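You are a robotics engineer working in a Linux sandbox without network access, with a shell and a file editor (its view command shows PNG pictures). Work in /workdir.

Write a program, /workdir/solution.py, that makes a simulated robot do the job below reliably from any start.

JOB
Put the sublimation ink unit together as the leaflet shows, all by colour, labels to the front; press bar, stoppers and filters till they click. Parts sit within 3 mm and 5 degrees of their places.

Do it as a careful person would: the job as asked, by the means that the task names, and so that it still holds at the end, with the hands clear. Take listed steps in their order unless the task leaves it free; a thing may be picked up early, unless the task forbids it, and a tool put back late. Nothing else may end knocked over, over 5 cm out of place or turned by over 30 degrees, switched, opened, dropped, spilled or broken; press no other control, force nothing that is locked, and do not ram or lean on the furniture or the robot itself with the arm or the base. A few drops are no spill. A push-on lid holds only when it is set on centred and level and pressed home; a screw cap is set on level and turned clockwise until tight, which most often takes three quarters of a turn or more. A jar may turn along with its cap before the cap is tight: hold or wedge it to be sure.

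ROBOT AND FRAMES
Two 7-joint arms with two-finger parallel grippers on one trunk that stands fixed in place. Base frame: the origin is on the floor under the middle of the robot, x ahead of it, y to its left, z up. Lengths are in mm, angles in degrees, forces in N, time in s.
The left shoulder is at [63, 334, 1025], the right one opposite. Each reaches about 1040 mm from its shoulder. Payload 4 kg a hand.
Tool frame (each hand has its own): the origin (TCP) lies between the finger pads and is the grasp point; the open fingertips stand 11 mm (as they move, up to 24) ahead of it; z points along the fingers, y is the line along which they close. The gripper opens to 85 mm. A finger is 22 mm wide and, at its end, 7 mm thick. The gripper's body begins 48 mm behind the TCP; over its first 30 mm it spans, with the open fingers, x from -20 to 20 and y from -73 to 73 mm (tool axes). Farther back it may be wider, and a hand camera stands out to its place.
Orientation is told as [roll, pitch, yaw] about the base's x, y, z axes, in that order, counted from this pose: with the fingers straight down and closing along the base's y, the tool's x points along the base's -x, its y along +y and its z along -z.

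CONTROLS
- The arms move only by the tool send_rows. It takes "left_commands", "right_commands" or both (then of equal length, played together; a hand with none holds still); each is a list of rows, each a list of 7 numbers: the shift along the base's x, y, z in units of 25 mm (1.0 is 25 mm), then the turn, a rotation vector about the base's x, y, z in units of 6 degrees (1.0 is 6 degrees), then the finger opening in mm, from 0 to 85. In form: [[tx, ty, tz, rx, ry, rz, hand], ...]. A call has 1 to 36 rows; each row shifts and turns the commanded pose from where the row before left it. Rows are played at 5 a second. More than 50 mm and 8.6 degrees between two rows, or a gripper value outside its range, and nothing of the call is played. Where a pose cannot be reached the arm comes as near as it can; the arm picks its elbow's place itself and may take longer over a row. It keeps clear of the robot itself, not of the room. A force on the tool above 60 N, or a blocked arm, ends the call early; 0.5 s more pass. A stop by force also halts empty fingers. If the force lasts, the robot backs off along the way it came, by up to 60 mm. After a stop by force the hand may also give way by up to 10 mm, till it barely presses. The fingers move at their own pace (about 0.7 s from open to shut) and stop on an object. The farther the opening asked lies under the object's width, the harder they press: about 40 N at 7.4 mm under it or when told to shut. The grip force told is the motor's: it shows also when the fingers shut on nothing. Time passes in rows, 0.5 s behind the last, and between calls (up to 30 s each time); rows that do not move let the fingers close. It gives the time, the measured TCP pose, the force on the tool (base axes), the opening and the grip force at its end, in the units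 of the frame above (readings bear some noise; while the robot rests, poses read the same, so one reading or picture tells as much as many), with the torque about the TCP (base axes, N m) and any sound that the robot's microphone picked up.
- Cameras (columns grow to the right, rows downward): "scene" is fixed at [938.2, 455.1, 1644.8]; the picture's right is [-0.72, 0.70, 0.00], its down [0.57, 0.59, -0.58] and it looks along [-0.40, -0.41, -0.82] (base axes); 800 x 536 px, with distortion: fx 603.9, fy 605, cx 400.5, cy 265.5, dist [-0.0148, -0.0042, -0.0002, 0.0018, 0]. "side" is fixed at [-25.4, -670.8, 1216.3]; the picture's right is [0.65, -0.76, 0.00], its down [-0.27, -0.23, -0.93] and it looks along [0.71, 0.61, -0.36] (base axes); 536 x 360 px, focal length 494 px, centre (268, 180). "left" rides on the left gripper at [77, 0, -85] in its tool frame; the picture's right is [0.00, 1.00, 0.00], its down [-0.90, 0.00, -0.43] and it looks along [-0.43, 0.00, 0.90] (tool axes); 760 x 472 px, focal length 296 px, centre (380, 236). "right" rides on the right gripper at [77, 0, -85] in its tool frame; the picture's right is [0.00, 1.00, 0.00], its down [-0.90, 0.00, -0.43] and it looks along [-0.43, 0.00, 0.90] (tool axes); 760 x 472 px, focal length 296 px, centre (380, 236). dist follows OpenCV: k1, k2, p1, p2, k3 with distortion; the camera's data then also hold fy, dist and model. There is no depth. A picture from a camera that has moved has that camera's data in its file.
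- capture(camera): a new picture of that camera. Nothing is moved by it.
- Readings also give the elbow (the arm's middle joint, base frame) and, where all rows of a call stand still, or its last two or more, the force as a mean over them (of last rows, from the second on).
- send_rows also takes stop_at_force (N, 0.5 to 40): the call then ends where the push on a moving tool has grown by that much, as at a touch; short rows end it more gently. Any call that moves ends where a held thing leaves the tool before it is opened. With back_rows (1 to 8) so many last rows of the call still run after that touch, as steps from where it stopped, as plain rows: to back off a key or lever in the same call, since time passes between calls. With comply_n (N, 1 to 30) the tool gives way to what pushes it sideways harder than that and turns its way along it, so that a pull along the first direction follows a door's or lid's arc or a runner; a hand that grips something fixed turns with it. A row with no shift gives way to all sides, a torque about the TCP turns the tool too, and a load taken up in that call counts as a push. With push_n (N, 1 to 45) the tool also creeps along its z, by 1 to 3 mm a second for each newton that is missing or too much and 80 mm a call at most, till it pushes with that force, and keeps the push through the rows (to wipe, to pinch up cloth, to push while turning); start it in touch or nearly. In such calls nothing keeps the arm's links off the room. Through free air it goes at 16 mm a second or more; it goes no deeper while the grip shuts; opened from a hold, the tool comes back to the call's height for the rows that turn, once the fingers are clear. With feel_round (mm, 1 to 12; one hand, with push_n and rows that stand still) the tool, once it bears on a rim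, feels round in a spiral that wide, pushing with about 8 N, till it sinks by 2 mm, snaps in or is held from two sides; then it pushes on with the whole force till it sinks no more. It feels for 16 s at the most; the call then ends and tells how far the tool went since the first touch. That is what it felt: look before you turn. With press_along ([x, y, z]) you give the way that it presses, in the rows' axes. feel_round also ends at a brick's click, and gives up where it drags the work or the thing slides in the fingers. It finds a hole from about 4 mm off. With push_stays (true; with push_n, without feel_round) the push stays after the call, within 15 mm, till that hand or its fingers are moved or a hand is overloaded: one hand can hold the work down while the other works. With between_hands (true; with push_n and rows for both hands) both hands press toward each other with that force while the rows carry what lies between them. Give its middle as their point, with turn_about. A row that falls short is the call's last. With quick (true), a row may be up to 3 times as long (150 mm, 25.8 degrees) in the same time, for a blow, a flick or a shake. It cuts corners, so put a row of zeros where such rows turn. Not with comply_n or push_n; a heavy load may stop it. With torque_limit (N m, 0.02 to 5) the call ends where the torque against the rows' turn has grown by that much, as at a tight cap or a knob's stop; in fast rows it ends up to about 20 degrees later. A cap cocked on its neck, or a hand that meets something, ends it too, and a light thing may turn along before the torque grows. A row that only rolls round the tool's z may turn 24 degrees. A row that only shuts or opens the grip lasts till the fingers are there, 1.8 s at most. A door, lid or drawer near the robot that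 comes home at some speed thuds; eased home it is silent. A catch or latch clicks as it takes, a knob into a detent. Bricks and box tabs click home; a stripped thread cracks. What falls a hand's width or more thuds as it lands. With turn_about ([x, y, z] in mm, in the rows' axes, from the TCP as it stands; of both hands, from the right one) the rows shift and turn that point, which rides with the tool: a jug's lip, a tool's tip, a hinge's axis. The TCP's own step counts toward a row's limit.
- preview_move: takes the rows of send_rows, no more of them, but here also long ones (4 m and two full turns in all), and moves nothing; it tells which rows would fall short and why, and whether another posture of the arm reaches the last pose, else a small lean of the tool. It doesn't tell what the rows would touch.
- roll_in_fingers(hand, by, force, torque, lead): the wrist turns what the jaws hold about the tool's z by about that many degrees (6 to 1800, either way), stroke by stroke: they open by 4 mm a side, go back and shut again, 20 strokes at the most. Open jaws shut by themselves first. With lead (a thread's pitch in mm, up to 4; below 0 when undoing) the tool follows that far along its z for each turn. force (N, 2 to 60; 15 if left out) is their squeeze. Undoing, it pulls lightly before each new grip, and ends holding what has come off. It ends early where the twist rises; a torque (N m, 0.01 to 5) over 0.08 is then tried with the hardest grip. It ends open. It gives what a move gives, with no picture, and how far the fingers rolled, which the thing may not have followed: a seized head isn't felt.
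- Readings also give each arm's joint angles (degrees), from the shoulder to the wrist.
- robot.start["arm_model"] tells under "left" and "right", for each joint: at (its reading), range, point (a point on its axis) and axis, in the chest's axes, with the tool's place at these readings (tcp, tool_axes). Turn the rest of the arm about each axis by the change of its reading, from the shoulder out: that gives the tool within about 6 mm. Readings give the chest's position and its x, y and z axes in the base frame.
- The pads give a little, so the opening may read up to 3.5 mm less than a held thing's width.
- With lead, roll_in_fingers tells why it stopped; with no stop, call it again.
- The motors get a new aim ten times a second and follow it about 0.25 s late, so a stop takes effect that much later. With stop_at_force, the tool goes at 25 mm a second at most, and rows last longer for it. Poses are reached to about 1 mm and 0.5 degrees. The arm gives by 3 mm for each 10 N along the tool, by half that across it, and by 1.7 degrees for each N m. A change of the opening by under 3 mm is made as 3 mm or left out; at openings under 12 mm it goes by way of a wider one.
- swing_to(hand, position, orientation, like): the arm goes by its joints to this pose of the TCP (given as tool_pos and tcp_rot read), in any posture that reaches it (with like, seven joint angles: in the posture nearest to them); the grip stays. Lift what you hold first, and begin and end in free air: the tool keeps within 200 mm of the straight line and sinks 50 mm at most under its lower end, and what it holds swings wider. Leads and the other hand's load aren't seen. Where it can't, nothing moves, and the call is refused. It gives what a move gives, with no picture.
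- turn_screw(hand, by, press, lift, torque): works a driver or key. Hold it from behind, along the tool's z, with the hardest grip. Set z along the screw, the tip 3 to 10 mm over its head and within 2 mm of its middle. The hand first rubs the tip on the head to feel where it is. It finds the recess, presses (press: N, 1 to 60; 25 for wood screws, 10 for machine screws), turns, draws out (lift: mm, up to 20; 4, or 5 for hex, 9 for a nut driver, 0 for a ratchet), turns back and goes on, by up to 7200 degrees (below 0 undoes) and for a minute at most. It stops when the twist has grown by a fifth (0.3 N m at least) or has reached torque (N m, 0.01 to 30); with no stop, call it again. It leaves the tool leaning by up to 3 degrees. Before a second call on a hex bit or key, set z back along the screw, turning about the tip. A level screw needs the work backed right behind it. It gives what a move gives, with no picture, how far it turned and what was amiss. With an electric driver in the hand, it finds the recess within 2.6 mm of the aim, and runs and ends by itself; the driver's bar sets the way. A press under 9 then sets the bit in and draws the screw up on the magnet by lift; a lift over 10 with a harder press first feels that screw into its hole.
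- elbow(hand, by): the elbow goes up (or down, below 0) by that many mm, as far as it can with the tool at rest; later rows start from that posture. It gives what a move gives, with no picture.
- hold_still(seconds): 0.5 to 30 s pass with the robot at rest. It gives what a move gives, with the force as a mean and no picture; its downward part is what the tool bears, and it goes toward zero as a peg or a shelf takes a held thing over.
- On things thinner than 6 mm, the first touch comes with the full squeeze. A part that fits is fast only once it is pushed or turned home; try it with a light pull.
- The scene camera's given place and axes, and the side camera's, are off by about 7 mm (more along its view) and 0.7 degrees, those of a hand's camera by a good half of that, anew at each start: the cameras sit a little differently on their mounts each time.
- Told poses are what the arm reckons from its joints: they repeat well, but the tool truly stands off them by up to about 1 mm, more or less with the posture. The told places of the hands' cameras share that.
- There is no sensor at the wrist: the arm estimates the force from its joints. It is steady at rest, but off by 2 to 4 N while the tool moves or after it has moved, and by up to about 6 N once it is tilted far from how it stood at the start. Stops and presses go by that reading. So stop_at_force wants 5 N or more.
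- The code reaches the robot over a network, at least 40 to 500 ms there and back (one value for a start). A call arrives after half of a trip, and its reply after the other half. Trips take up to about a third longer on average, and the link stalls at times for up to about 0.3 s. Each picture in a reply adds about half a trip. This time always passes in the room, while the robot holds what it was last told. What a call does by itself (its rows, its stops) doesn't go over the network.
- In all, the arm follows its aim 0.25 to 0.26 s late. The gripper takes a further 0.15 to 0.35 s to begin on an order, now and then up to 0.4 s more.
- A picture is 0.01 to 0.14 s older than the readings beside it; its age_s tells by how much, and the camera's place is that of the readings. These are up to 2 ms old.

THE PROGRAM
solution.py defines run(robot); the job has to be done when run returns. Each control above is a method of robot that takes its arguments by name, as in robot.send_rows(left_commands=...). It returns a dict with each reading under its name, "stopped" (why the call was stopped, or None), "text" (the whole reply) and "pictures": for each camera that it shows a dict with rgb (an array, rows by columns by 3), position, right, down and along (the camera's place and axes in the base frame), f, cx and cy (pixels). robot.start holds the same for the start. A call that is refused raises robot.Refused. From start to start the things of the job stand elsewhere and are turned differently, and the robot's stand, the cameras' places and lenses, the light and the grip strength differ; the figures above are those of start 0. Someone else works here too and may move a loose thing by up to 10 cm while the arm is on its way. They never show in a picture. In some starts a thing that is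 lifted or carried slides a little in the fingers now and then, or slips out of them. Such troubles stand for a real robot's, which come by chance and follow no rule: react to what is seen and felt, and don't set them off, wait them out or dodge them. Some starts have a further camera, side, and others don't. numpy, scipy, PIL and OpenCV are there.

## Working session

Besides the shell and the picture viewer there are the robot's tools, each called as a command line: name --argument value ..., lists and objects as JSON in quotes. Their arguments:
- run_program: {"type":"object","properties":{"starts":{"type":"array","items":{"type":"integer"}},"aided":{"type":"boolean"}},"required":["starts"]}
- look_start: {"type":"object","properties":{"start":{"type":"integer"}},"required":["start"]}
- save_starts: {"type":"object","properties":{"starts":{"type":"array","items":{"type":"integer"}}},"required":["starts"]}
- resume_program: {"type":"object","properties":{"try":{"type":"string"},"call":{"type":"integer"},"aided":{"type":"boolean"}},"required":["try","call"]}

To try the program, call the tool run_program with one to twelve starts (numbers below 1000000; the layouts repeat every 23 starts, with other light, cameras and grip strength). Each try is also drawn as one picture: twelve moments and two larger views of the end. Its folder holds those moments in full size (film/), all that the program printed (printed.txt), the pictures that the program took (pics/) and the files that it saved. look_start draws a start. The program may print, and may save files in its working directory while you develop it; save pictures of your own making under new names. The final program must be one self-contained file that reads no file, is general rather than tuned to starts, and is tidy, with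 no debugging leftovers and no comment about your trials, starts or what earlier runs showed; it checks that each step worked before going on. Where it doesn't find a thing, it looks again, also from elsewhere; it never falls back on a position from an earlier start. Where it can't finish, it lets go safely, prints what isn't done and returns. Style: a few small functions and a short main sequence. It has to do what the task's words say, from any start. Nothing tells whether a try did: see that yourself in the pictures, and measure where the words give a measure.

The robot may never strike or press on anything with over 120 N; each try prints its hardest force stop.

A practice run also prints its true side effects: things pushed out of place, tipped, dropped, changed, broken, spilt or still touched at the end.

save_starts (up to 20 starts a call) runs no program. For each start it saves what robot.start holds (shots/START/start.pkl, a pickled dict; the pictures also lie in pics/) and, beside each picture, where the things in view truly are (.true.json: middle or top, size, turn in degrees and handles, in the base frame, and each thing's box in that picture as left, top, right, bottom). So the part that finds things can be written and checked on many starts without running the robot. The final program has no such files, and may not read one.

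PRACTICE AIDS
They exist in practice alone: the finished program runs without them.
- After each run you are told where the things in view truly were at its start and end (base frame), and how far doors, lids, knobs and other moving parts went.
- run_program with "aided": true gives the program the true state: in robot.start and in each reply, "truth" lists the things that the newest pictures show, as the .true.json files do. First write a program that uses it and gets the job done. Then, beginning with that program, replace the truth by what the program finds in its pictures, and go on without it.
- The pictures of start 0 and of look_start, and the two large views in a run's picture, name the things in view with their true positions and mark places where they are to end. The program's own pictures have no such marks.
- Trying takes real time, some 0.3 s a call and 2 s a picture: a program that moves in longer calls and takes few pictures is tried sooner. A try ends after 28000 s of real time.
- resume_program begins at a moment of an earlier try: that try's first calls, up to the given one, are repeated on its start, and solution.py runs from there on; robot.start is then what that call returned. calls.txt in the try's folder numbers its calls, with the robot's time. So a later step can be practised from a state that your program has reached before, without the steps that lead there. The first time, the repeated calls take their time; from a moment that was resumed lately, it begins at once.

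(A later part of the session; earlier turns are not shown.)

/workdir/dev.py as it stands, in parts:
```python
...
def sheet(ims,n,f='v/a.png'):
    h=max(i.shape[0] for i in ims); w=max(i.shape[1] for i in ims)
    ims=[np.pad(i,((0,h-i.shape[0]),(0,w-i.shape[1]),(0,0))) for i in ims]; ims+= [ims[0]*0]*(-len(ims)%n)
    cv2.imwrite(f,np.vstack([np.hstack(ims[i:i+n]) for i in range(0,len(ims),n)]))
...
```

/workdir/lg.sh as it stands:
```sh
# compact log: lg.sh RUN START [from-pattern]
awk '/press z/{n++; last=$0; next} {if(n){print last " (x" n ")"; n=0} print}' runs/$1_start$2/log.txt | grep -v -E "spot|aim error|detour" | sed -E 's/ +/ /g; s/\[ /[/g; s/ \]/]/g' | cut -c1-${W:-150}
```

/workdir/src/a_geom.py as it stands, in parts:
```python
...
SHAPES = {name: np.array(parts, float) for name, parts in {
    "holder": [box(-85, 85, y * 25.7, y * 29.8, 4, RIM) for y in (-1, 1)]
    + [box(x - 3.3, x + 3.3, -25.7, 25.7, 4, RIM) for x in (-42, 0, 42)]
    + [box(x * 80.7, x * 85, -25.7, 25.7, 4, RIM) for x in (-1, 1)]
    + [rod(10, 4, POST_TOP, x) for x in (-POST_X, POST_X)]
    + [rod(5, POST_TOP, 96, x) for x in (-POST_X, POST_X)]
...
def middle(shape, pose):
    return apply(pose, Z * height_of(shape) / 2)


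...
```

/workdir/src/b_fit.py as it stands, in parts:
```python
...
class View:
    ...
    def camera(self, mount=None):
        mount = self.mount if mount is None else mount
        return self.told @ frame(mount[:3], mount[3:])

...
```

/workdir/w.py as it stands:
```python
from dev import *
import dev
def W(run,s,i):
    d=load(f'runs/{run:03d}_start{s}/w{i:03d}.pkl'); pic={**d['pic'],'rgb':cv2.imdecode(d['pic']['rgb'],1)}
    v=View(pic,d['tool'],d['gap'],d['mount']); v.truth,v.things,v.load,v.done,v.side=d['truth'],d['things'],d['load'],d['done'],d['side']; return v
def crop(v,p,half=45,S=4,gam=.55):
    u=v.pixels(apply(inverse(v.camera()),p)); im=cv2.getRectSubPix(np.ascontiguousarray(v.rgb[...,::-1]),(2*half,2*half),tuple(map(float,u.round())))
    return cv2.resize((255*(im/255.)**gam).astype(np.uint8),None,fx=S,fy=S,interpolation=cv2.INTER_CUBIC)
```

```bash
cd /workdir; ls; ls runs; for s in 0 1 2; do echo "=== $s"; sh lg.sh 016 $s | head -150; done
```

```text
base.py
cal1.py
crop.py
dev.py
dims.py
dims2.py
exp.py
exp2.py
exp3.py
f_move.old
fing.py
harness.py
lg.sh
m5.pkl
mk.sh
off.py
p1.py
p2.py
p3.py
p4.py
p5.py
pics
q1.py
rect.py
runs
shots
solution.py
src
start0
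t1.py
t2.py
t3.py
t4.py
t5.py
t6.py
t7.py
t8.py
t9.py
tab.py
u1.py
u2.py
u3.py
u4.py
u5.py
u6.py
u7.py
u8.py
u9.py
v
w.py
002_start1
004_start0
005_start1
006_start1
007_start1
008_start1
009_start1
010_start1
011_start2
012_start2
013_start23
013_start24
013_start25
013_start26
013_start27
013_start28
014_start29
014_start30
014_start31
014_start32
014_start33
014_start34
014_start35
014_start36
014_start37
014_start38
014_start39
014_start40
015_start1
015_start2
016_start0
016_start1
016_start2
=== 0
 w18 inspect cyan tank | 0.78 err [-0.3 -0.4 0.] 0.1
cyan tank plan left cost 1.5 50 12 lean 0 tilt 0 final t 188
 w19 confirm cyan tank | 0.83 err [-0.2 -0.4 0.] 0.1 moved [0.1 -0.1 0.] 0.2
 w20 hold cyan tank | 0.58 err [-0.2 0.6 -1.7] 0.5 moved [-0.7 1.1 -1.8] 0.2
 w20 confirm holder | 0.56 err [-1.4 0.2 0.] 0.3 moved [-0.2 -0.2 0.] 0.5
 w21 hold cyan tank | 0.57 err [-0.4 0.5 -2.1] 0.5 moved [0.5 0.3 -0.2] 0.2
 w21 confirm holder | 0.56 err [-1.5 -0. 0.] 0.3 moved [-0.1 -0.2 0.] 0.0
 sunk to -0.7 [-0.6 0.3 -1.3]
 w22 seated cyan tank | 0.57 err [-1. -0. -1.1] 0.3 moved [0.2 0.1 -1.1] 0.0
 w25 inspect magenta tank | 0.71 err [-0.6 -0.8 -0.] 0.3
magenta tank plan left cost 2.6 50 12 lean 20 tilt 20 final t 233
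 w26 confirm magenta tank | 0.79 err [-0.4 -1. -0.] 0.2 moved [0.2 -0.2 0.] 0.1
 w27 hold magenta tank | 0.66 err [0.2 -0.4 -0.3] 1.2 moved [-0.2 1.1 -4.7] 1.2
 w27 confirm holder | 0.54 err [-1.1 0.2 0.] 0.4 moved [0.4 0.3 0.] 0.1
 w28 hold magenta tank | 0.68 err [-0.3 -0.3 -2.1] 0.3 moved [-0.6 -0.7 -0.6] 0.5
 w28 confirm holder | 0.49 err [-1.3 0.2 0.] 0.4 moved [-0.2 0. 0.] 0.0
 sunk to -1.4 [-2.4 1.5 -2.4]
 w29 seated magenta tank | 0.66 err [0. -0.9 -0.4] 0.6 moved [0.3 -0. -0.4] 0.0
 w32 inspect yellow tank | 0.76 err [-0.7 0.1 0.] 0.1
yellow tank plan left cost 1.6 50 12 lean 0 tilt 0 final t 282
 w33 confirm yellow tank | 0.69 err [-0.4 -0. 0.] 0.1 moved [0.3 -0.1 0.] 0.0
 w34 hold yellow tank | 0.46 err [-0.6 0.1 -0.8] 0.4 moved [-0.4 0.8 -1.4] 0.3
 w34 confirm holder | 0.78 err [-1.3 0.1 0.] 0.4 moved [-0. -0.2 0.] 0.0
 w35 hold yellow tank | 0.45 err [-0.5 0.4 -1.7] 0.3 moved [0.2 0.5 -0.4] 0.2
 w35 confirm holder | 0.65 err [-1.5 0.2 0.] 0.4 moved [-0.2 0.1 0.] 0.1
 sunk to -1.4 [-0.7 0.6 0.8]
 w36 seated yellow tank | 0.56 err [-0.8 0.1 -1.6] 0.4 moved [-0.1 -0.1 -1.6] 0.0
 w39 inspect black tank | 0.71 err [-0.8 -0.9 0.] 0.6
black tank plan left cost 1.6 50 12 lean 0 tilt 0 final t 325
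 w40 confirm black tank | 0.69 err [-0.2 -0.8 0.] 0.5 moved [0.5 0.1 0.] 0.1
 w41 hold black tank | 0.17 err [-0.7 0.3 6.] 3.9 moved [-0.6 0.3 -1.2] 4.0
 w41 confirm holder | 0.65 err [-1.4 0. 0.] 0.3 moved [0.1 -0.2 0.] 0.1
 w42 hold black tank | 0.10 err [-0.4 0.2 5.] 3.7 moved [0.8 0.5 -0.3] 0.4
 w42 confirm holder | 0.62 err [-1.4 0.6 0.] 0.4 moved [-0.1 0.6 0.] 0.1
 sunk to 35.9 [-1.6 0.7 0.9]
 felt to 5.8 [-0.2 -0.3] 2, 90.7, -2.3]
right_elbow: [-107.0, -343.9, 1411.0]
left joints allow a turn about the tool's z of: [120.0, -260.0]
the left tool went since the first touch: [0.0, 0.3, -30.1]
chest position: [0.0, 0.0, 1024.7]
chest axes: [[1.0, 0.0, 0.0], [0.0, 1.0, 0.0], [0.0, 0.0, 1.0]]
stopped in row 2 (left hand): it sank and bears again, or is held from two sides; the commanded pose is now the measured one
TROUBLE black tank it did not go in
 REFUSED it found no way there; nothing moved [9.9 29.2 -0.6 43. 1.4 110.4 33.8] [0.8 -2. 0. 66.6 -0.3 119.6 -1.]
 REFUSED it found no way there; nothing moved [4.3 24.3 1.9 48.5 1.2 111.1 32.1] [0.8 -2. 0. 66.6 -0.3 119.6 -1.]
 REFUSED it found no way there; nothing moved [10.5 11.7 1.7 60.5 0.4 111.9 15.1] [0.8 -2. 0. 66.6 -0.3 119.6 -1.]
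TROUBLE black tank there is no free way
 REFUSED it found no way there; nothing moved [10.5 11.7 1.7 60.4 0.4 111.9 15.2] [0.8 -2. 0. 66.6 -0.3 119.6 -1.]
 REFUSED it found no way there; nothing moved [2.8 -0.3 5.1 72.5 2.2 111.5 32.3] [0.8 -2. 0. 66.6 -0.3 119.6 -1.]
 REFUSED it found no way there; nothing moved [5.7 -11. -1.2 82.7 0.7 112.4 15.1] [0.8 -2. 0. 66.6 -0.3 119.6 -1.]
TROUBLE black tank there is no free way
 REFUSED it found no way there; nothing moved [5.7 -10.9 -1.2 82.7 0.7 112.5 15.2] [0.8 -2. 0. 66.6 -0.3 119.6 -1.]
 REFUSED it found no way there; nothing moved [7.8 2.3 -6.4 69.3 -0.7 112.6 -9.2] [0.8 -2. 0. 66.6 -0.3 119.6 -1.]
 REFUSED it found no way there; nothing moved [-7.7 -13.5 -0.2 93.4 0.2 104.3 5.6] [0.8 -2. 0. 66.6 -0.3 119.6 -1.]
TROUBLE black tank there is no free way
 REFUSED it found no way there; nothing moved [-7.7 -13.6 -0.2 93.5 0.2 104.2 5.6] [0.8 -2. 0. 66.6 -0.3 119.6 -1.]
 REFUSED it found no way there; nothing moved [20.8 -4.8 -1.9 76.5 -1.5 112.3 -14.7] [0.8 -2. 0. 66.6 -0.3 119.6 -1.]
 REFUSED it found no way there; nothing moved [13.9 11.9 1.7 68.7 1.5 103.4 26.5] [0.8 -2. 0. 66.6 -0.3 119.6 -1.]
TROUBLE black tank there is no free way
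 REFUSED it found no way there; nothing moved [13.9 11.9 1.7 68.7 1.5 103.4 26.5] [0.8 -2. 0. 66.6 -0.3 119.6 -1.]
 REFUSED it found no way there; nothing moved [17.6 2.9 0.6 75.3 0.2 106. 8.] [0.8 -2. 0. 66.6 -0.3 119.6 -1.]
 REFUSED it found no way there; nothing moved [-37.7 -19.8 -0.5 92.6 3.7 109. 66.1] [0.8 -2. 0. 66.6 -0.3 119.6 -1.]
TROUBLE black tank there is no free way
 REFUSED it found no way there; nothing moved [-37.6 -19.8 -0.5 92.6 3.7 109. 66.1] [0.8 -2. 0. 66.6 -0.3 119.6 -1.]
 REFUSED it found no way there; nothing moved [-39.2 -21.7 -0.8 97.7 3.1 106.8 53.9] [0.8 -2. 0. 66.6 -0.3 119.6 -1.]
 REFUSED it found no way there; nothing moved [-25.8 -13.4 0.3 87. 1.5 110.2 21.4] [0.8 -2. 0. 66.6 -0.3 119.6 -1.]
TROUBLE black tank there is no free way
 REFUSED it found no way there; nothing moved [-25.8 -13.4 0.3 87. 1.5 110.2 21.5] [0.8 -2. 0. 66.6 -0.3 119.6 -1.]
 REFUSED it found no way there; nothing moved [-27.1 -2.8 4.3 77.4 1.7 109.3 25.5] [0.8 -2. 0. 66.6 -0.3 119.6 -1.]
 REFUSED it found no way there; nothing moved [7.4 19.9 -1. 53. 0.2 111.3 1.] [0.8 -2. 0. 66.6 -0.3 119.6 -1.]
TROUBLE black tank there is no free way
 REFUSED it found no way there; nothing moved [7.4 19.8 -1. 53.1 0.2 111.3 1.] [0.8 -2. 0. 66.6 -0.3 119.6 -1.]
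 REFUSED it found no way there; nothing moved [-4.5 6.6 1.2 68.2 -1.4 109.1 -12.7] [0.8 -2. 0. 66.6 -0.3 119.6 -1.]
 REFUSED it found no way there; nothing moved [-1.6 9.2 -3.4 66.6 0.8 108.5 5.8] [0.8 -2. 0. 66.6 -0.3 119.6 -1.]
TROUBLE black tank there is no free way
 REFUSED it found no way there; nothing moved [-1.7 9.1 -3.4 66.6 0.7 108.5 5.8] [0.8 -2. 0. 66.6 -0.3 119.6 -1.]
 REFUSED it found no way there; nothing moved [-4.7 20.1 -1.2 63.8 0.7 100.4 8.2] [0.8 -2. 0. 66.6 -0.3 119.6 -1.]
 REFUSED it found no way there; nothing moved [29.6 13.4 -1.2 58.9 -3.1 110.7 -42.] [0.8 -2. 0. 66.6 -0.3 119.6 -1.]
=== 1
 w18 inspect cyan tank | 0.78 err [-0.4 0.1 0.] 0.2
cyan tank plan left cost 1.5 50 12 lean 0 tilt 0 final t 179
 w19 confirm cyan tank | 0.72 err [0.1 0.3 0.] 0.2 moved [0.6 0.2 0.] 0.4
 w20 hold cyan tank | 0.65 err [0.1 0.7 -1.7] 0.5 moved [0.3 0.6 -1.7] 0.5
 w20 confirm holder | 0.56 err [-1. 0. 0.] 0.1 moved [0. 0. 0.] 0.0
 w21 hold cyan tank | 0.65 err [-0.3 1.6 -1.9] 0.6 moved [0. 1.1 -0.3] 0.1
 w21 confirm holder | 0.56 err [-0.9 0.2 0.] 0.1 moved [0.1 0.1 0.] 0.0
 sunk to -1.4 [-1.2 -0.9 -2.6]
 w22 seated cyan tank | 0.65 err [0.7 1.3 -1.2] 0.1 moved [-0.6 0.1 -1.2] 0.0
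 w25 inspect magenta tank | 0.77 err [0. 0.5 0.] 0.4
magenta tank plan left cost 2.2 50 12 lean 0 tilt 0 final t 221
 w26 confirm magenta tank | 0.72 err [0.3 0.3 0.] 0.3 moved [0.3 -0.2 0.] 0.1
 w27 hold magenta tank | 0.55 err [0.6 0.8 -0.4] 0.4 moved [0.3 1.4 -1.2] 0.3
 w27 confirm holder | 0.56 err [-0.7 0.3 0.] 0.1 moved [0.2 0.2 0.] 0.0
 w28 hold magenta tank | 0.54 err [0.2 1.2 -1.1] 0.6 moved [0.1 0.3 -0.3] 0.2
 w28 confirm holder | 0.53 err [-1. 0.3 0.] 0.2 moved [-0.3 -0.1 0.] 0.1
 sunk to -0.5 [1. 1.2 -1.]
 w29 seated magenta tank | 0.64 err [-0.4 1.3 -1.9] 0.2 moved [-0.4 0.1 -1.9] 0.0
 w32 inspect yellow tank | 0.70 err [-0.9 0.5 -0.] 0.1
yellow tank plan left cost 1.7 50 12 lean 0 tilt 0 final t 269
 w33 confirm yellow tank | 0.76 err [-0.1 1. -0.] 0.1 moved [0.8 0.4 0.] 0.2
 w34 hold yellow tank | 0.46 err [-0.5 1.1 -1.] 0.4 moved [0.1 0.2 -1.3] 0.2
 w34 confirm holder | 0.63 err [-1.1 -0. 0.] 0.1 moved [-0. -0.3 0.] 0.0
 w35 hold yellow tank | 0.47 err [-0.2 0.9 -0.9] 0.6 moved [0.5 0.7 -0.2] 0.2
 w35 confirm holder | 0.63 err [-0.3 -0. 0.] 0.3 moved [0.8 -0. 0.] 0.1
 sunk to 31.1 [-0.4 -0.3 0.]
 felt to -0.9 [-0.2 1.4] , 91.1, -1.3]
right_elbow: [-107.1, -340.9, 1411.1]
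left joints allow a turn about the tool's z of: [120.0, -250.0]
the left tool went since the first touch: [-0.5, 1.9, -31.9]
chest position: [0.1, 0.1, 1024.9]
chest axes: [[1.0, 0.0, 0.0], [0.0, 1.0, 0.0], [0.0, 0.0, 1.0]]
stopped in row 2 (left hand): it sank and bears again, or is held from two sides; the commanded pose is now the measured one
 w36 seated yellow tank | 0.48 err [0.4 0.4 0.2] 0.3 moved [-0.3 0.4 0.2] 0.0
 w39 inspect black tank | 0.68 err [-0.7 0.3 0.] 0.5
black tank plan left cost 2.4 50 12 lean 20 tilt 20 final t 318
 w40 confirm black tank | 0.81 err [0.3 0.2 0.] 0.5 moved [1. -0.1 0.] 0.0
 w41 hold black tank | 0.62 err [-0.3 0.8 -1.1] 0.3 moved [0.2 -0.3 -2.2] 0.4
 w41 confirm holder | 0.42 err [-0.6 0.1 0.] 0.1 moved [-0.3 0.2 0.] 0.2
 w42 hold black tank | 0.60 err [-0. 0.3 -0.9] 0.8 moved [-0.8 -0.1 -0.4] 0.6
 w42 confirm holder | 0.59 err [-0.8 -0.3 0.] 0.0 moved [-0.2 -0.5 0.] 0.1
 sunk to -1.3 [0.2 -0.2 0.5]
 w43 seated black tank | 0.53 err [0.2 0.6 -0.6] 0.0 moved [-0. -0. -0.6] 0.0
 w46 inspect bar | 0.83 err [-0.2 0.3 -0.] 0.0 | 0.83 (0 0)
bar plan right cost 1.8 22 12 lean 65 tilt 65 final t 371
 w47 confirm bar | 0.72 err [-1.2 -1.2 -0.] 0.1 moved [-1. -1.5 0.] 0.1
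 w48 hold bar | 0.74 err [-0.9 -0.2 0.3] 0.7 moved [0.4 -0.3 0.] 0.6
 w48 confirm holder | 0.08 err [-1.3 -0.7 0.] 0.2 moved [-0.5 -0.3 0.] 0.2
TROUBLE bar the holder is not where it was
bar plan right cost 0.5 22.0 0 lean 65 tilt 65 final t 491
 w63 hold bar | 0.74 err [-1.2 0.1 0.5] 2.8 moved [0.8 0.1 -4.7] 2.8
 w63 confirm holder | 0.21 err [-2. -1.2 0.] 0.2 moved [-0.7 -1.3 0.] 0.2
 w64 hold bar | 0.69 err [-1.2 -0.5 0.5] 0.5 moved [-0.4 -0.2 -0.4] 0.3
 w64 confirm holder | 0.25 err [-2. -1.1 0.] 0.0 moved [-0.1 0.1 0.] 0.2
 sunk to -1.0 [-1.2 0.9 3.2]
 press z -1.8 aim -22.5 [-10.6 -3.1 25.4] snap (x9)
 w65 seated bar | 0.50 err [-0.8 -0.8 1.9] 0.0 moved [0.3 0.3 1.9] 0.0
 w68 inspect magenta stopper | 0.71 err [-0.5 0.1 0.] 0.0
magenta stopper plan left cost 4.7 14 12 lean 0 tilt 0 final t 575
 w69 confirm magenta stopper | 0.72 err [-0.3 0.1 0.] 0.0 moved [0.3 0. 0.] 0.0
 w70 hold magenta stopper | 0.43 err [-0.2 0.7 -0.8] 1.2 moved [0.1 0.2 0.] 0.2
 w70 confirm magenta tank | 0.56 err [-0.4 0.5 0.] 0.2 moved [0.6 0.6 0.] 0.2
 w71 hold magenta stopper | 0.28 err [-0.5 0.7 -0.5] 0.8 moved [-0.1 -0.2 -0.4] 0.7
 w71 confirm magenta tank | 0.56 err [-0.4 0.3 0.] 0.3 moved [0. -0.2 0.] 0.1
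 sunk to 1.1 [-0.4 0.7 3.1]
 press z -3.6 aim -19.6 [-5. 2.2 19.9] snap (x7)
 w72 seated magenta stopper | 0.63 err [-1.3 0.6 -0.9] 0.0 moved [0.1 0.1 -0.9] 0.0
 w75 inspect yellow stopper | 0.54 err [-0.3 -0.6 -0.] 0.5 | 0.31 (6 90) | 0.26 (4 88)
yellow stopper plan left cost 3.7 14 12 lean 90 tilt 90 final t 640
 w76 confirm yellow stopper | 0.59 err [1.4 -1. -0.] 0.4 moved [1.7 -0.5 0.] 0.1
 REFUSED it found no way there; nothing moved [41.3 31.3 4.4 25.6 81.1 19.3 -116.5] [43. 37.8 0. 44.4 46.9 -4.9 -82.8]
 REFUSED it found no way there; nothing moved [41.3 31.3 4.4 25.6 81.1 19.3 -116.5] [44.5 37.4 2.2 48.2 38.6 -13.5 -80.6]
 REFUSED it found no way there; nothing moved [41.3 31.3 4.4 25.6 81.1 19.3 -116.5] [49.1 32.5 2.2 68.4 43.5 -9. -56.3]
TROUBLE yellow stopper there is no free way
yellow stopper plan left cost 1.2 13.5 0 lean 90 tilt 90 final t 773
 w93 hold yellow stopper | 0.41 err [1.3 0.5 -1.9] 1.9 moved [-0.8 0.1 -1.] 2.2
 w93 confirm yellow tank | 0.37 err [-0.6 -0.6 0.] 0.0 moved [-0.6 0.5 0.] 0.1
 w94 hold yellow stopper | 0.22 err [1.1 0.6 -1.2] 1.5 moved [-0. -0.1 -0.] 0.3
 w94 confirm yellow tank | 0.49 err [-1. -0.5 0.] 0.1 moved [-0.4 0.1 0.] 0.1
 sunk to 0.2 [-1.2 1.6 2.9]
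 press z -3.1 aim -18.7 [-1.1 0.3 21.3] snap (x7)
 w95 seated yellow stopper | 0.59 err [-0.9 0.2 0.4] 0.0 moved [0.1 -0.3 0.4] 0.0
 w98 inspect cyan stopper | 0.50 err [-0.4 0. 0.] 0.3 | 0.32 (4 80) | 0.30 (6 90)
cyan stopper plan right cost 4.7 14 12 lean 90 tilt 90 final t 861
 w99 confirm cyan stopper | 0.63 err [0.6 -2.1 0.] 0.5 moved [1. -2.1 0.] 0.3
 w100 hold cyan stopper | 0.31 err [0.1 -0. -0.8] 0.1 moved [-0.1 -0.1 -0.4] 0.1
 w100 confirm cyan tank | 0.38 err [-0.7 0.4 0.] 0.1 moved [-1.7 0.6 0.] 0.1
 w101 hold cyan stopper | 0.23 err [-0.1 -0.8 -0.8] 0.6 moved [-0.2 -0.7 -0.3] 0.5
 w101 confirm cyan tank | 0.26 err [-0.9 0.5 0.] 0.0 moved [-0.2 0.1 0.] 0.1
 sunk to 0.3 [1.4 -0.9 4.1]
 press z -1.8 aim -18.8 [-1.8 -3.4 21.] snap (x7)
 w102 seated cyan stopper | 0.21 err [-1.9 -1.5 1.9] 0.0 moved [0. 0. 1.9] 0.0
 w105 inspect black stopper | 0.26 err [0.5 -0.1 0.] 0.9 | 0.16 (5 83) | 0.15 (7 180)
black stopper plan right cost 8.5 14 12 lean 100 tilt 10 [581.6 120.2 767.] t 932
 w106 confirm black stopper | 0.38 err [-1.1 -0.7 0.] 0.9 moved [-1.7 -0.6 0.] 0.0
 w109 inspect black stopper | 0.17 err [1.6 0.1 0.] 82.4 | 0.14 (128 90) | 0.11 (5 5)
TROUBLE black stopper the black stopper was not found
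 w112 inspect black stopper | 0.15 err [2.3 7.3 0.] 97.0 | 0.15 (129 90) | 0.14 (5 98)
 w115 inspect black stopper | 0.17 err [-0. 0.5 0.] 74.1 | 0.15 (2 96) | 0.08 (205 90)
TROUBLE black stopper the black stopper was not found
 w134 inspect black stopper | 0.15 err [-126.3 -41.7 7.9] 90.0 | 0.14 (6 5) | 0.14 (129 90)
 w136 inspect black stopper | 0.15 err [-140.2 190.7 7.9] 90.0 | 0.04 (311 90) | 0.03 (328 90)
 w138 inspect black stopper | 0.08 err [-72.8 348.2 0.] 96.1 | 0.07 (334 90) | 0.06 (349 76)
TROUBLE black stopper the black stopper was not found
 w141 inspect black stopper | 0.15 err [1.5 3.6 0.] 174.7 | 0.14 (3 91) | 0.14 (133 90)
 w144 inspect black stopper | 0.12 err [-71. 338.9 7.9] 90.0 | 0.05 (349 74)
TROUBLE black stopper the black stopper was not found
 w163 inspect black stopper | 0.17 err [-4.1 3. 0.] 0.5 | 0.13 (131 90) | 0.13 (7 90)
 w166 inspect black stopper | 0.13 err [-259.5 52.8 7.9] 90.0 | 0.12 (262 52) | 0.09 (259 5)
TROUBLE black stopper the black stopper was not found
 w169 inspect black stopper | 0.18 err [-117.8 -55.2 7.9] 90.0 | 0.15 (2 113) | 0.13 (5 172)
 w172 inspect black stopper | 0.19 err [-336.1 95.1 7.9] 90.0 | 0.16 (342 90)
TROUBLE black stopper the black stopper was not found
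 w191 inspect black stopper | 0.16 err [-4. 4. 0.] 7.3 | 0.11 (124 90) | 0.11 (134 90)
 w193 inspect black stopper | 0.18 err [-135.3 202.4 7.9] 90.0 | 0.15 (333 90) | 0.04 (346 90)
 w196 inspect black stopper | 0.14 err [-185.9 221.5 7.9] 90.0 | 0.12 (197 90) | 0.09 (256 90)
TROUBLE black stopper the black stopper was not found
TROUBLE black stopper there is no free way
=== 2
 w18 inspect cyan tank | 0.81 err [-0.6 -0.4 -0.] 0.0
cyan tank plan left cost 1.5 50 12 lean 0 tilt 0 final t 204
 w19 confirm cyan tank | 0.44 err [-0.2 -0.6 -0.] 0.0 moved [0.5 -0.2 0.] 0.0
 w20 hold cyan tank | 0.69 err [0.7 0.8 -1.7] 0.5 moved [-0.4 1.2 -2.5] 0.4
 w20 confirm holder | 0.56 err [-0.8 -0.2 0.] 0.0 moved [-0.9 -0.1 0.] 0.0
 w21 hold cyan tank | 0.66 err [0.5 1.2 -1.4] 0.2 moved [-0.5 0.8 -2.2] 0.1
 w21 confirm holder | 0.55 err [-1. -0.3 0.] 0.1 moved [-0.2 -0.2 0.] 0.1
 sunk to -0.1 [1. 0.9 -1.5]
 w22 seated cyan tank | 0.61 err [-0.5 -0.2 -1.] 0.1 moved [0.4 0.1 -1.] 0.0
 w25 inspect magenta tank | 0.86 err [0.3 -0.5 0.] 0.4
magenta tank plan left cost 1.6 50 12 lean 0 tilt 0 final t 252
 w26 confirm magenta tank | 0.79 err [0.6 -0.4 0.] 0.3 moved [0.4 0.1 0.] 0.0
 w27 hold magenta tank | 0.57 err [0.1 0.5 -1.1] 0.5 moved [0.2 0.8 -2.7] 0.4
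 w27 confirm holder | 0.56 err [-0.7 -0.1 0.] 0.1 moved [0.3 0.2 0.] 0.0
 w28 hold magenta tank | 0.53 err [-0.1 0.6 -2.2] 0.4 moved [-0.9 0.6 -1.5] 0.1
 w28 confirm holder | 0.56 err [-0.9 -0.3 0.] 0.1 moved [-0.2 -0.1 0.] 0.0
 sunk to 26.7 [0.2 0. -0.2]
 felt to -3.1 [-1.6 0.1] , -0.03, -0.13]
right_finger_gap: 85.3
right_finger_force: 0.0
right_joint angles: [2.4, -23.6, 0.1, 87.3, 1.3, 90.7, -2.2]
right_elbow: [-108.1, -342.0, 1410.0]
left joints allow a turn about the tool's z of: [110.0, -280.0]
the left tool went since the first touch: [-1.5, -0.6, 0.3]
chest position: [-0.2, -0.1, 1024.7]
chest axes: [[1.0, 0.0, 0.0004], [0.0, 1.0, -0.0001], [-0.0004, 0.0001, 1.0]]
 w29 seated magenta tank | 0.59 err [-0.1 0.5 -1.9] 1.1 moved [-1.1 -0.2 -1.9] 0.0
 w32 inspect yellow tank | 0.78 err [0. -0.8 -0.] 0.2
yellow tank plan left cost 1.6 50 12 lean 0 tilt 0 final t 326
 w33 confirm yellow tank | 0.84 err [0.3 -0.4 -0.] 0.0 moved [0.2 0.4 0.] 0.2
 w34 hold yellow tank | 0.50 err [-0. 0.4 -1.9] 0.7 moved [0. 0.8 -2.1] 0.6
 w34 confirm holder | 0.66 err [-1.1 -0.2 0.] 0.0 moved [-1.7 -0.9 0.] 1.1
 w35 hold yellow tank | 0.46 err [0.2 1.2 -1.9] 0.4 moved [0. 0.5 -0.3] 0.1
 w35 confirm holder | 0.63 err [-1. 0.2 0.] 0.0 moved [0.1 0.4 0.] 0.0
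 sunk to -1.4 [0.6 0.4 -2.9]
 w36 seated yellow tank | 0.59 err [-0.2 0.1 -1.5] 0.0 moved [0. -0.1 -1.5] 0.0
 w39 inspect black tank | 0.68 err [0.1 -0.1 -0.] 0.0
black tank plan left cost 1.6 50 12 lean 0 tilt 0 final t 384
 w40 confirm black tank | 0.25 err [0.9 -0.1 -0.] 0.2 moved [0.8 0. 0.] 0.2
 w41 hold black tank | 0.36 err [0.8 1.8 -2.4] 0.4 moved [-0. 2. -2.4] 0.3
 w41 confirm holder | 0.69 err [-0.8 0.4 0.] 0.0 moved [0.2 0.2 0.] 0.0
 w42 hold black tank | 0.30 err [0.8 1.1 -2.3] 0.4 moved [0.4 0. -0.4] 0.2
 w42 confirm holder | 0.74 err [-0.7 0.4 0.] 0.1 moved [0.1 0. 0.] 0.0
 sunk to -1.6 [-0.9 0.1 -2.6]
 w43 seated black tank | 0.33 err [0.4 0.1 -1.8] 0.1 moved [-0.4 -0.3 -1.8] 0.0
 w46 inspect bar | 0.81 err [-0.2 -0.6 -0.] 0.0 | 0.81 (1 0)
bar plan right cost 1.7 22 12 lean 65 tilt 65 final t 435
 w47 confirm bar | 0.73 err [0.2 -0.2 -0.] 0.1 moved [0.5 0.5 0.] 0.2
 w48 hold bar | 0.78 err [0.1 0.5 0.9] 0.5 moved [1.1 -0.1 0.3] 0.3
 w48 confirm holder | 0.35 err [-0.5 0.4 0.] 0.1 moved [0.2 -0.1 0.] 0.1
 w49 hold bar | 0.73 err [1. -0. 0.5] 0.4 moved [0.2 -0.3 -0.8] 0.0
 w49 confirm holder | 0.48 err [-0.6 0.4 0.] 0.1 moved [-0.1 -0. 0.] 0.1
 sunk to 1.2 [-3.4 0.1 4.3]
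 press z -1.7 aim -24.7 [-13.3 -6.4 25.9] snap (x9)
 w50 seated bar | 0.61 err [0.9 0.7 0.4] 0.1 moved [0.1 0.3 0.4] 0.0
 w53 inspect magenta stopper | 0.48 err [0. 0.1 -0.] 0.2
magenta stopper plan right cost 4.3 14 12 lean 35 tilt 35 final t 534
 w54 confirm magenta stopper | 0.51 err [0.3 0.8 -0.] 0.1 moved [0.3 0.8 0.] 0.0
 w55 hold magenta stopper | 0.32 err [1.3 -0.1 2.9] 0.8 moved [-0.4 0. 0.5] 0.6
 w55 confirm magenta tank | 0.19 err [-0.2 -2.1 0.] 0.9 moved [0.3 -2.4 0.] 0.7
 w56 hold magenta stopper | 0.21 err [1.5 0.6 2.5] 0.5 moved [-0.5 -0.1 0.8] 0.6
 w56 confirm magenta tank | 0.13 err [-0.4 -2.2 0.] 0.4 moved [-0.2 -0.1 0.] 0.4
 sunk to 4.3 [-1.4 2. 2.3]
 press z -5.4 aim -25.0 [-4.8 -0.8 19.8] snap (x10)
 w57 seated magenta stopper | 0.36 err [0.6 -2.5 2.8] 0.0 moved [-0. 0. 2.8] 0.0
 w60 inspect yellow stopper | 0.49 err [0.6 1.1 0.] 0.2 | 0.28 (4 89)
yellow stopper plan right cost 3.7 14 12 lean 90 tilt 90 final t 627
 w61 confirm yellow stopper | 0.60 err [3.2 -2.7 0.] 0.0 moved [2.6 -3.9 0.] 0.2
 w62 hold yellow stopper | 0.31 err [1.8 0.6 -0.9] 1.9 moved [0.7 -0. 1.1] 1.9
 w62 confirm yellow tank | 0.20 err [-0. 0.2 0.] 0.0 moved [-0.3 -0.1 0.] 0.1
 w63 hold yellow stopper | 0.39 err [1.3 1. -0.3] 4.3 moved [0.2 0.1 0.4] 2.1
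 w63 confirm yellow tank | 0.28 err [-0.1 0.4 0.] 0.1 moved [-0.1 0.2 0.] 0.1
 sunk to 0.7 [-1.7 1.8 5.]
 press z -2.7 aim -21.7 [-7.9 -1.1 24.1] snap (x8)
 w64 seated yellow stopper | 0.68 err [-0.1 0.8 1.3] 0.0 moved [0. 0.6 1.3] 0.0
 w67 inspect cyan stopper | 0.52 err [0.8 -0.1 0.] 0.0 | 0.35 (5 91) | 0.34 (4 87)
cyan stopper plan right cost 4.7 14 12 lean 80 tilt 80 final t 711
 w68 confirm cyan stopper | 0.74 err [3.5 -4.2 0.] 0.3 moved [2.8 -4.1 0.] 0.3
 w69 hold cyan stopper | 0.48 err [2.5 0.8 -2.] 2.9 moved [0.9 -0.4 1.] 2.6
 w69 confirm cyan tank | 0.00 err [0. 0.5 0.] 0.1 moved [0.4 0.2 0.] 0.0
TROUBLE cyan stopper the cyan tank is not where it was
cyan stopper plan right cost 1.5 13.6 0 lean 77 tilt 77 final t 850
 w84 hold cyan stopper | 0.50 err [1.5 0.2 -1.5] 4.4 moved [-0.1 0. 0.4] 1.2
 w84 confirm cyan tank | 0.00 err [-0.1 0.4 0.] 0.2 moved [-0. 1. 0.] 0.1
TROUBLE cyan stopper the cyan tank is not where it was
cyan stopper plan right cost 0.4 13.6 0 lean 76 tilt 14 [589.7 153.8 767.] t 995
 w101 inspect cyan stopper | 0.55 err [0. -0.4 0.] 90.4 | 0.31 (7 90) | 0.26 (4 172)
cyan stopper plan right cost 3.8 14 12 lean 90 tilt 90 final t 1068
 w102 confirm cyan stopper | 0.68 err [3.9 -2.8 0.] 91.9 moved [3.8 -2.4 0.] 1.5
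 w103 hold cyan stopper | 0.41 err [2.2 0.8 -1.4] 3.7 moved [1. -0.4 1.1] 2.8
 w103 confirm cyan tank | 0.21 err [-0.3 0.4 0.] 0.2 moved [0.6 1.3 0.] 0.1
 w104 hold cyan stopper | 0.38 err [1.9 0.9 -1.4] 6.0 moved [0.7 -0.3 0.7] 2.1
 w104 confirm cyan tank | 0.15 err [0. 0.5 0.] 0.2 moved [0.3 0.1 0.] 0.0
 sunk to 5.9 [-5. 0.9 9.]
 felt to 0.5 [1.4 -0.6] , -68.2, 38.0]
right_elbow: [251.0, 33.0, 1119.0]
right joints allow a turn about the tool's z of: [270.0, -140.0]
the right tool went since the first touch: [1.3, -1.3, -5.4]
chest position: [0.0, 0.0, 1024.7]
chest axes: [[1.0, 0.0, 0.0], [0.0, 1.0, 0.0], [0.0, 0.0, 1.0]]
stopped in row 2 (right hand): it sank and bears again, or is held from two sides; the commanded pose is now the measured one
 press z -2.7 aim -22.5 [-9.3 -3.4 23.2] snap (x9)
 w105 seated cyan stopper | 0.63 err [0. -0.2 0.9] 0.0 moved [-0. 0.6 0.9] 0.0
 w108 inspect black stopper | 0.23 err [-0.2 -0.9 0.] 1.3 | 0.20 (7 179) | 0.15 (6 81)
black stopper plan left cost 8.8 14 12 lean 100 tilt 10 [639.3 347.3 767.] t 1173
 w109 confirm black stopper | 0.41 err [-0.1 -1. 0.] 2.9 moved [0.1 -0. 0.] 1.6
 w112 inspect black stopper | 0.20 err [2.8 -5.9 0.] 3.6 | 0.20 (0 94) | 0.14 (5 178)
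TROUBLE black stopper the black stopper was not found
 w115 inspect black stopper | 0.24 err [0.5 0.3 0.] 92.4 | 0.17 (5 179) | 0.15 (6 16)
black stopper plan left cost 3.7 14 12 lean 90 tilt 90 final t 1251
 w116 confirm black stopper | 0.36 err [0.6 0.8 0.] 94.0 moved [0.1 0.5 0.] 1.7
 w117 hold black stopper | 0.56 err [0.1 -0.8 -1.9] 0.9 moved [-0.6 -0.4 -1.1] 3.8
 w117 confirm black tank | 0.25 err [0.8 -0.8 0.] 0.4 moved [0.3 0.1 0.] 0.5
 w118 hold black stopper | 0.68 err [-0.4 0.3 -1.7] 2.7 moved [-0.4 0.7 -0.8] 2.6
 w118 confirm black tank | 0.25 err [-0.1 -0.6 0.] 0.3 moved [-0.9 0.2 0.] 0.1
 sunk to 0.4 [1. -1.3 -1.5]
 press z -3.9 aim -16.4 [-0.3 0. 14.7] snap (x6)
 w119 seated black stopper | 0.72 err [-1.1 -0.8 -0.7] 0.0 moved [0. -0. -0.7] 0.0
 w122 inspect magenta filter | 0.54 err [0.9 0.2 0.5] 0.1
magenta filter plan right cost 17.6 17 12 lean 90 tilt 0 [594.6 159.3 768.5] t 1340
 w123 confirm magenta filter | 0.59 err [1.1 -3.1 0.5] 0.4 moved [0.2 -3.3 0.] 0.3
 w126 inspect magenta filter | 0.52 err [-0.2 0. 0.5] 89.6
magenta filter plan right cost 12.2 17 12 lean 35 tilt 35 [569.7 69.1 765.] t 1409
 w127 confirm magenta filter | 0.57 err [0.3 0.9 0.5] 90.0 moved [0.5 0.8 0.] 0.4
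 w128 hold magenta filter | 0.17 err [1.2 -1.2 2.7] 0.5 moved [-0.2 -0.9 1.1] 0.4
 w128 confirm block | 0.59 err [3.4 -3.9 0.] 0.3 moved [3.8 -3.4 0.] 0.2
 w129 hold magenta filter | 0.40 err [1.3 -2. 1.8] 0.9 moved [-0.4 -0.5 -0.7] 0.2
 w129 confirm block | 0.59 err [3.8 -4.2 0.] 0.3 moved [0.4 -0.3 0.] 0.0
 sunk to 2.2 [-2.6 0.8 6.8]
 w132 inspect magenta filter | 0.51 err [0.2 -0.4 0.] 0.0
magenta filter plan left cost 4.3 17 12 lean 0 tilt 0 final t 1493
 w133 confirm magenta filter | 0.46 err [0.3 -0.1 0.] 0.0 moved [0.1 0.3 0.] 0.0
 w134 hold magenta filter | 0.47 err [1. 0. -0.4] 0.1 moved [0.4 0.3 -0.8] 0.1
 w134 confirm magenta tank | 0.54 err [-0. -0.4 0.] 0.5 moved [-0.1 3. 0.] 1.1
 w135 hold magenta filter | 0.52 err [0.5 0.4 -1.3] 1.1 moved [0.1 -0.2 -0.4] 1.0
 w135 confirm magenta tank | 0.56 err [-0.2 -0.2 0.] 0.1 moved [-0.2 0.2 0.] 0.6
 sunk to 0.7 [0.7 1.5 2.3]
 press z -1.5 aim -14.2 [-1.3 1.9 15.] snap (x5)
 w136 seated magenta filter | 0.49 err [-0.1 0.2 1.8] 0.0 moved [0.1 -0.1 1.8] 0.0
 w139 inspect yellow filter | 0.49 err [0.9 0.4 0.5] 0.6
yellow filter plan left cost 17.1 17 12 lean 100 tilt 10 [580.5 266.8 768.5] t 1570
 w140 confirm yellow filter | 0.55 err [0.3 -0.5 0.5] 0.7 moved [-0.6 -0.8 0.] 0.1
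 w143 inspect yellow filter | 0.55 err [-0.7 -0. 0.5] 89.7
yellow filter plan right cost 12.2 17 12 lean 35 tilt 35 [573.7 65.3 765.] t 1636
 w144 confirm yellow filter | 0.54 err [-0.1 -1.6 0.5] 90.1 moved [0.6 -1.6 0.] 0.4
 w145 hold yellow filter | 0.29 err [0.8 -0.7 2.1] 1.4 moved [-1.1 -0.7 -1.1] 2.5
 w145 confirm block | 0.60 err [3.7 -3.9 0.] 0.1 moved [-0.2 0.4 0.] 0.2
 w146 hold yellow filter | 0.39 err [0.3 -1.6 2.3] 3.6 moved [0.3 -0.4 0.2] 0.5
 w146 confirm block | 0.59 err [4.2 -4.4 0.] 0.2 moved [0.5 -0.5 0.] 0.1
 sunk to 9.2 [-2.1 0.9 2.]
```

View /workdir/start0/pics/000_scene.png

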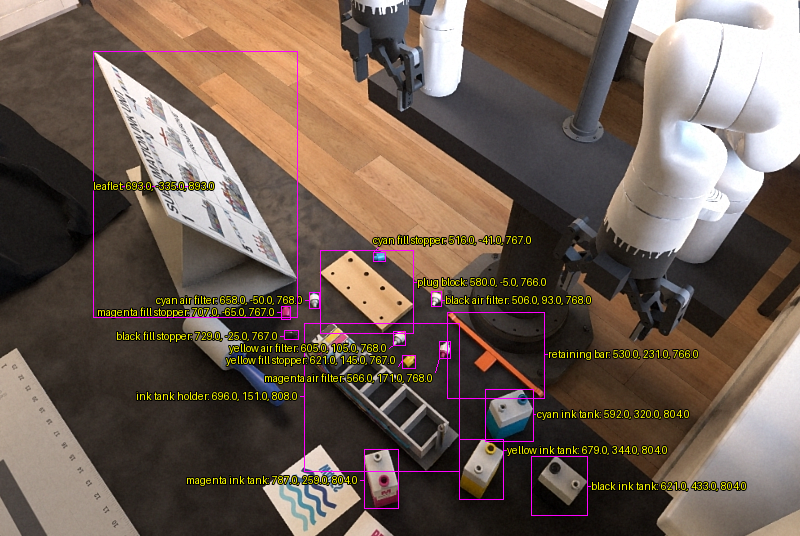

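```bash
cd /workdir; export OMP_NUM_THREADS=1 OPENBLAS_NUM_THREADS=1; cat > k1.py <<'E'
from w import *
ims=[]
n=('stopper','black')
for s,idx in ((1,[103,104,105,106,107,108,109,113]),(2,[106,107,108,109,110,111,112,116]),(0,range(8,16)),(1,range(8,16))):
    for i in idx:
        v=W(16,s,i); p=middle(SHAPES['stopper'],v.truth[n]); d=np.linalg.norm(v.camera()[:3,3]-p)
        im=crop(v,p,30,3); cv2.putText(im,f'{s}:{i} d{d:.0f} e{np.degrees(np.arcsin((v.camera()[2,3]-p[2])/d)):.0f}',(2,12),0,.45,(0,255,0),1); ims.append(im)
sheet(ims,8)
E
python k1.py
```

```text
(no output)
```

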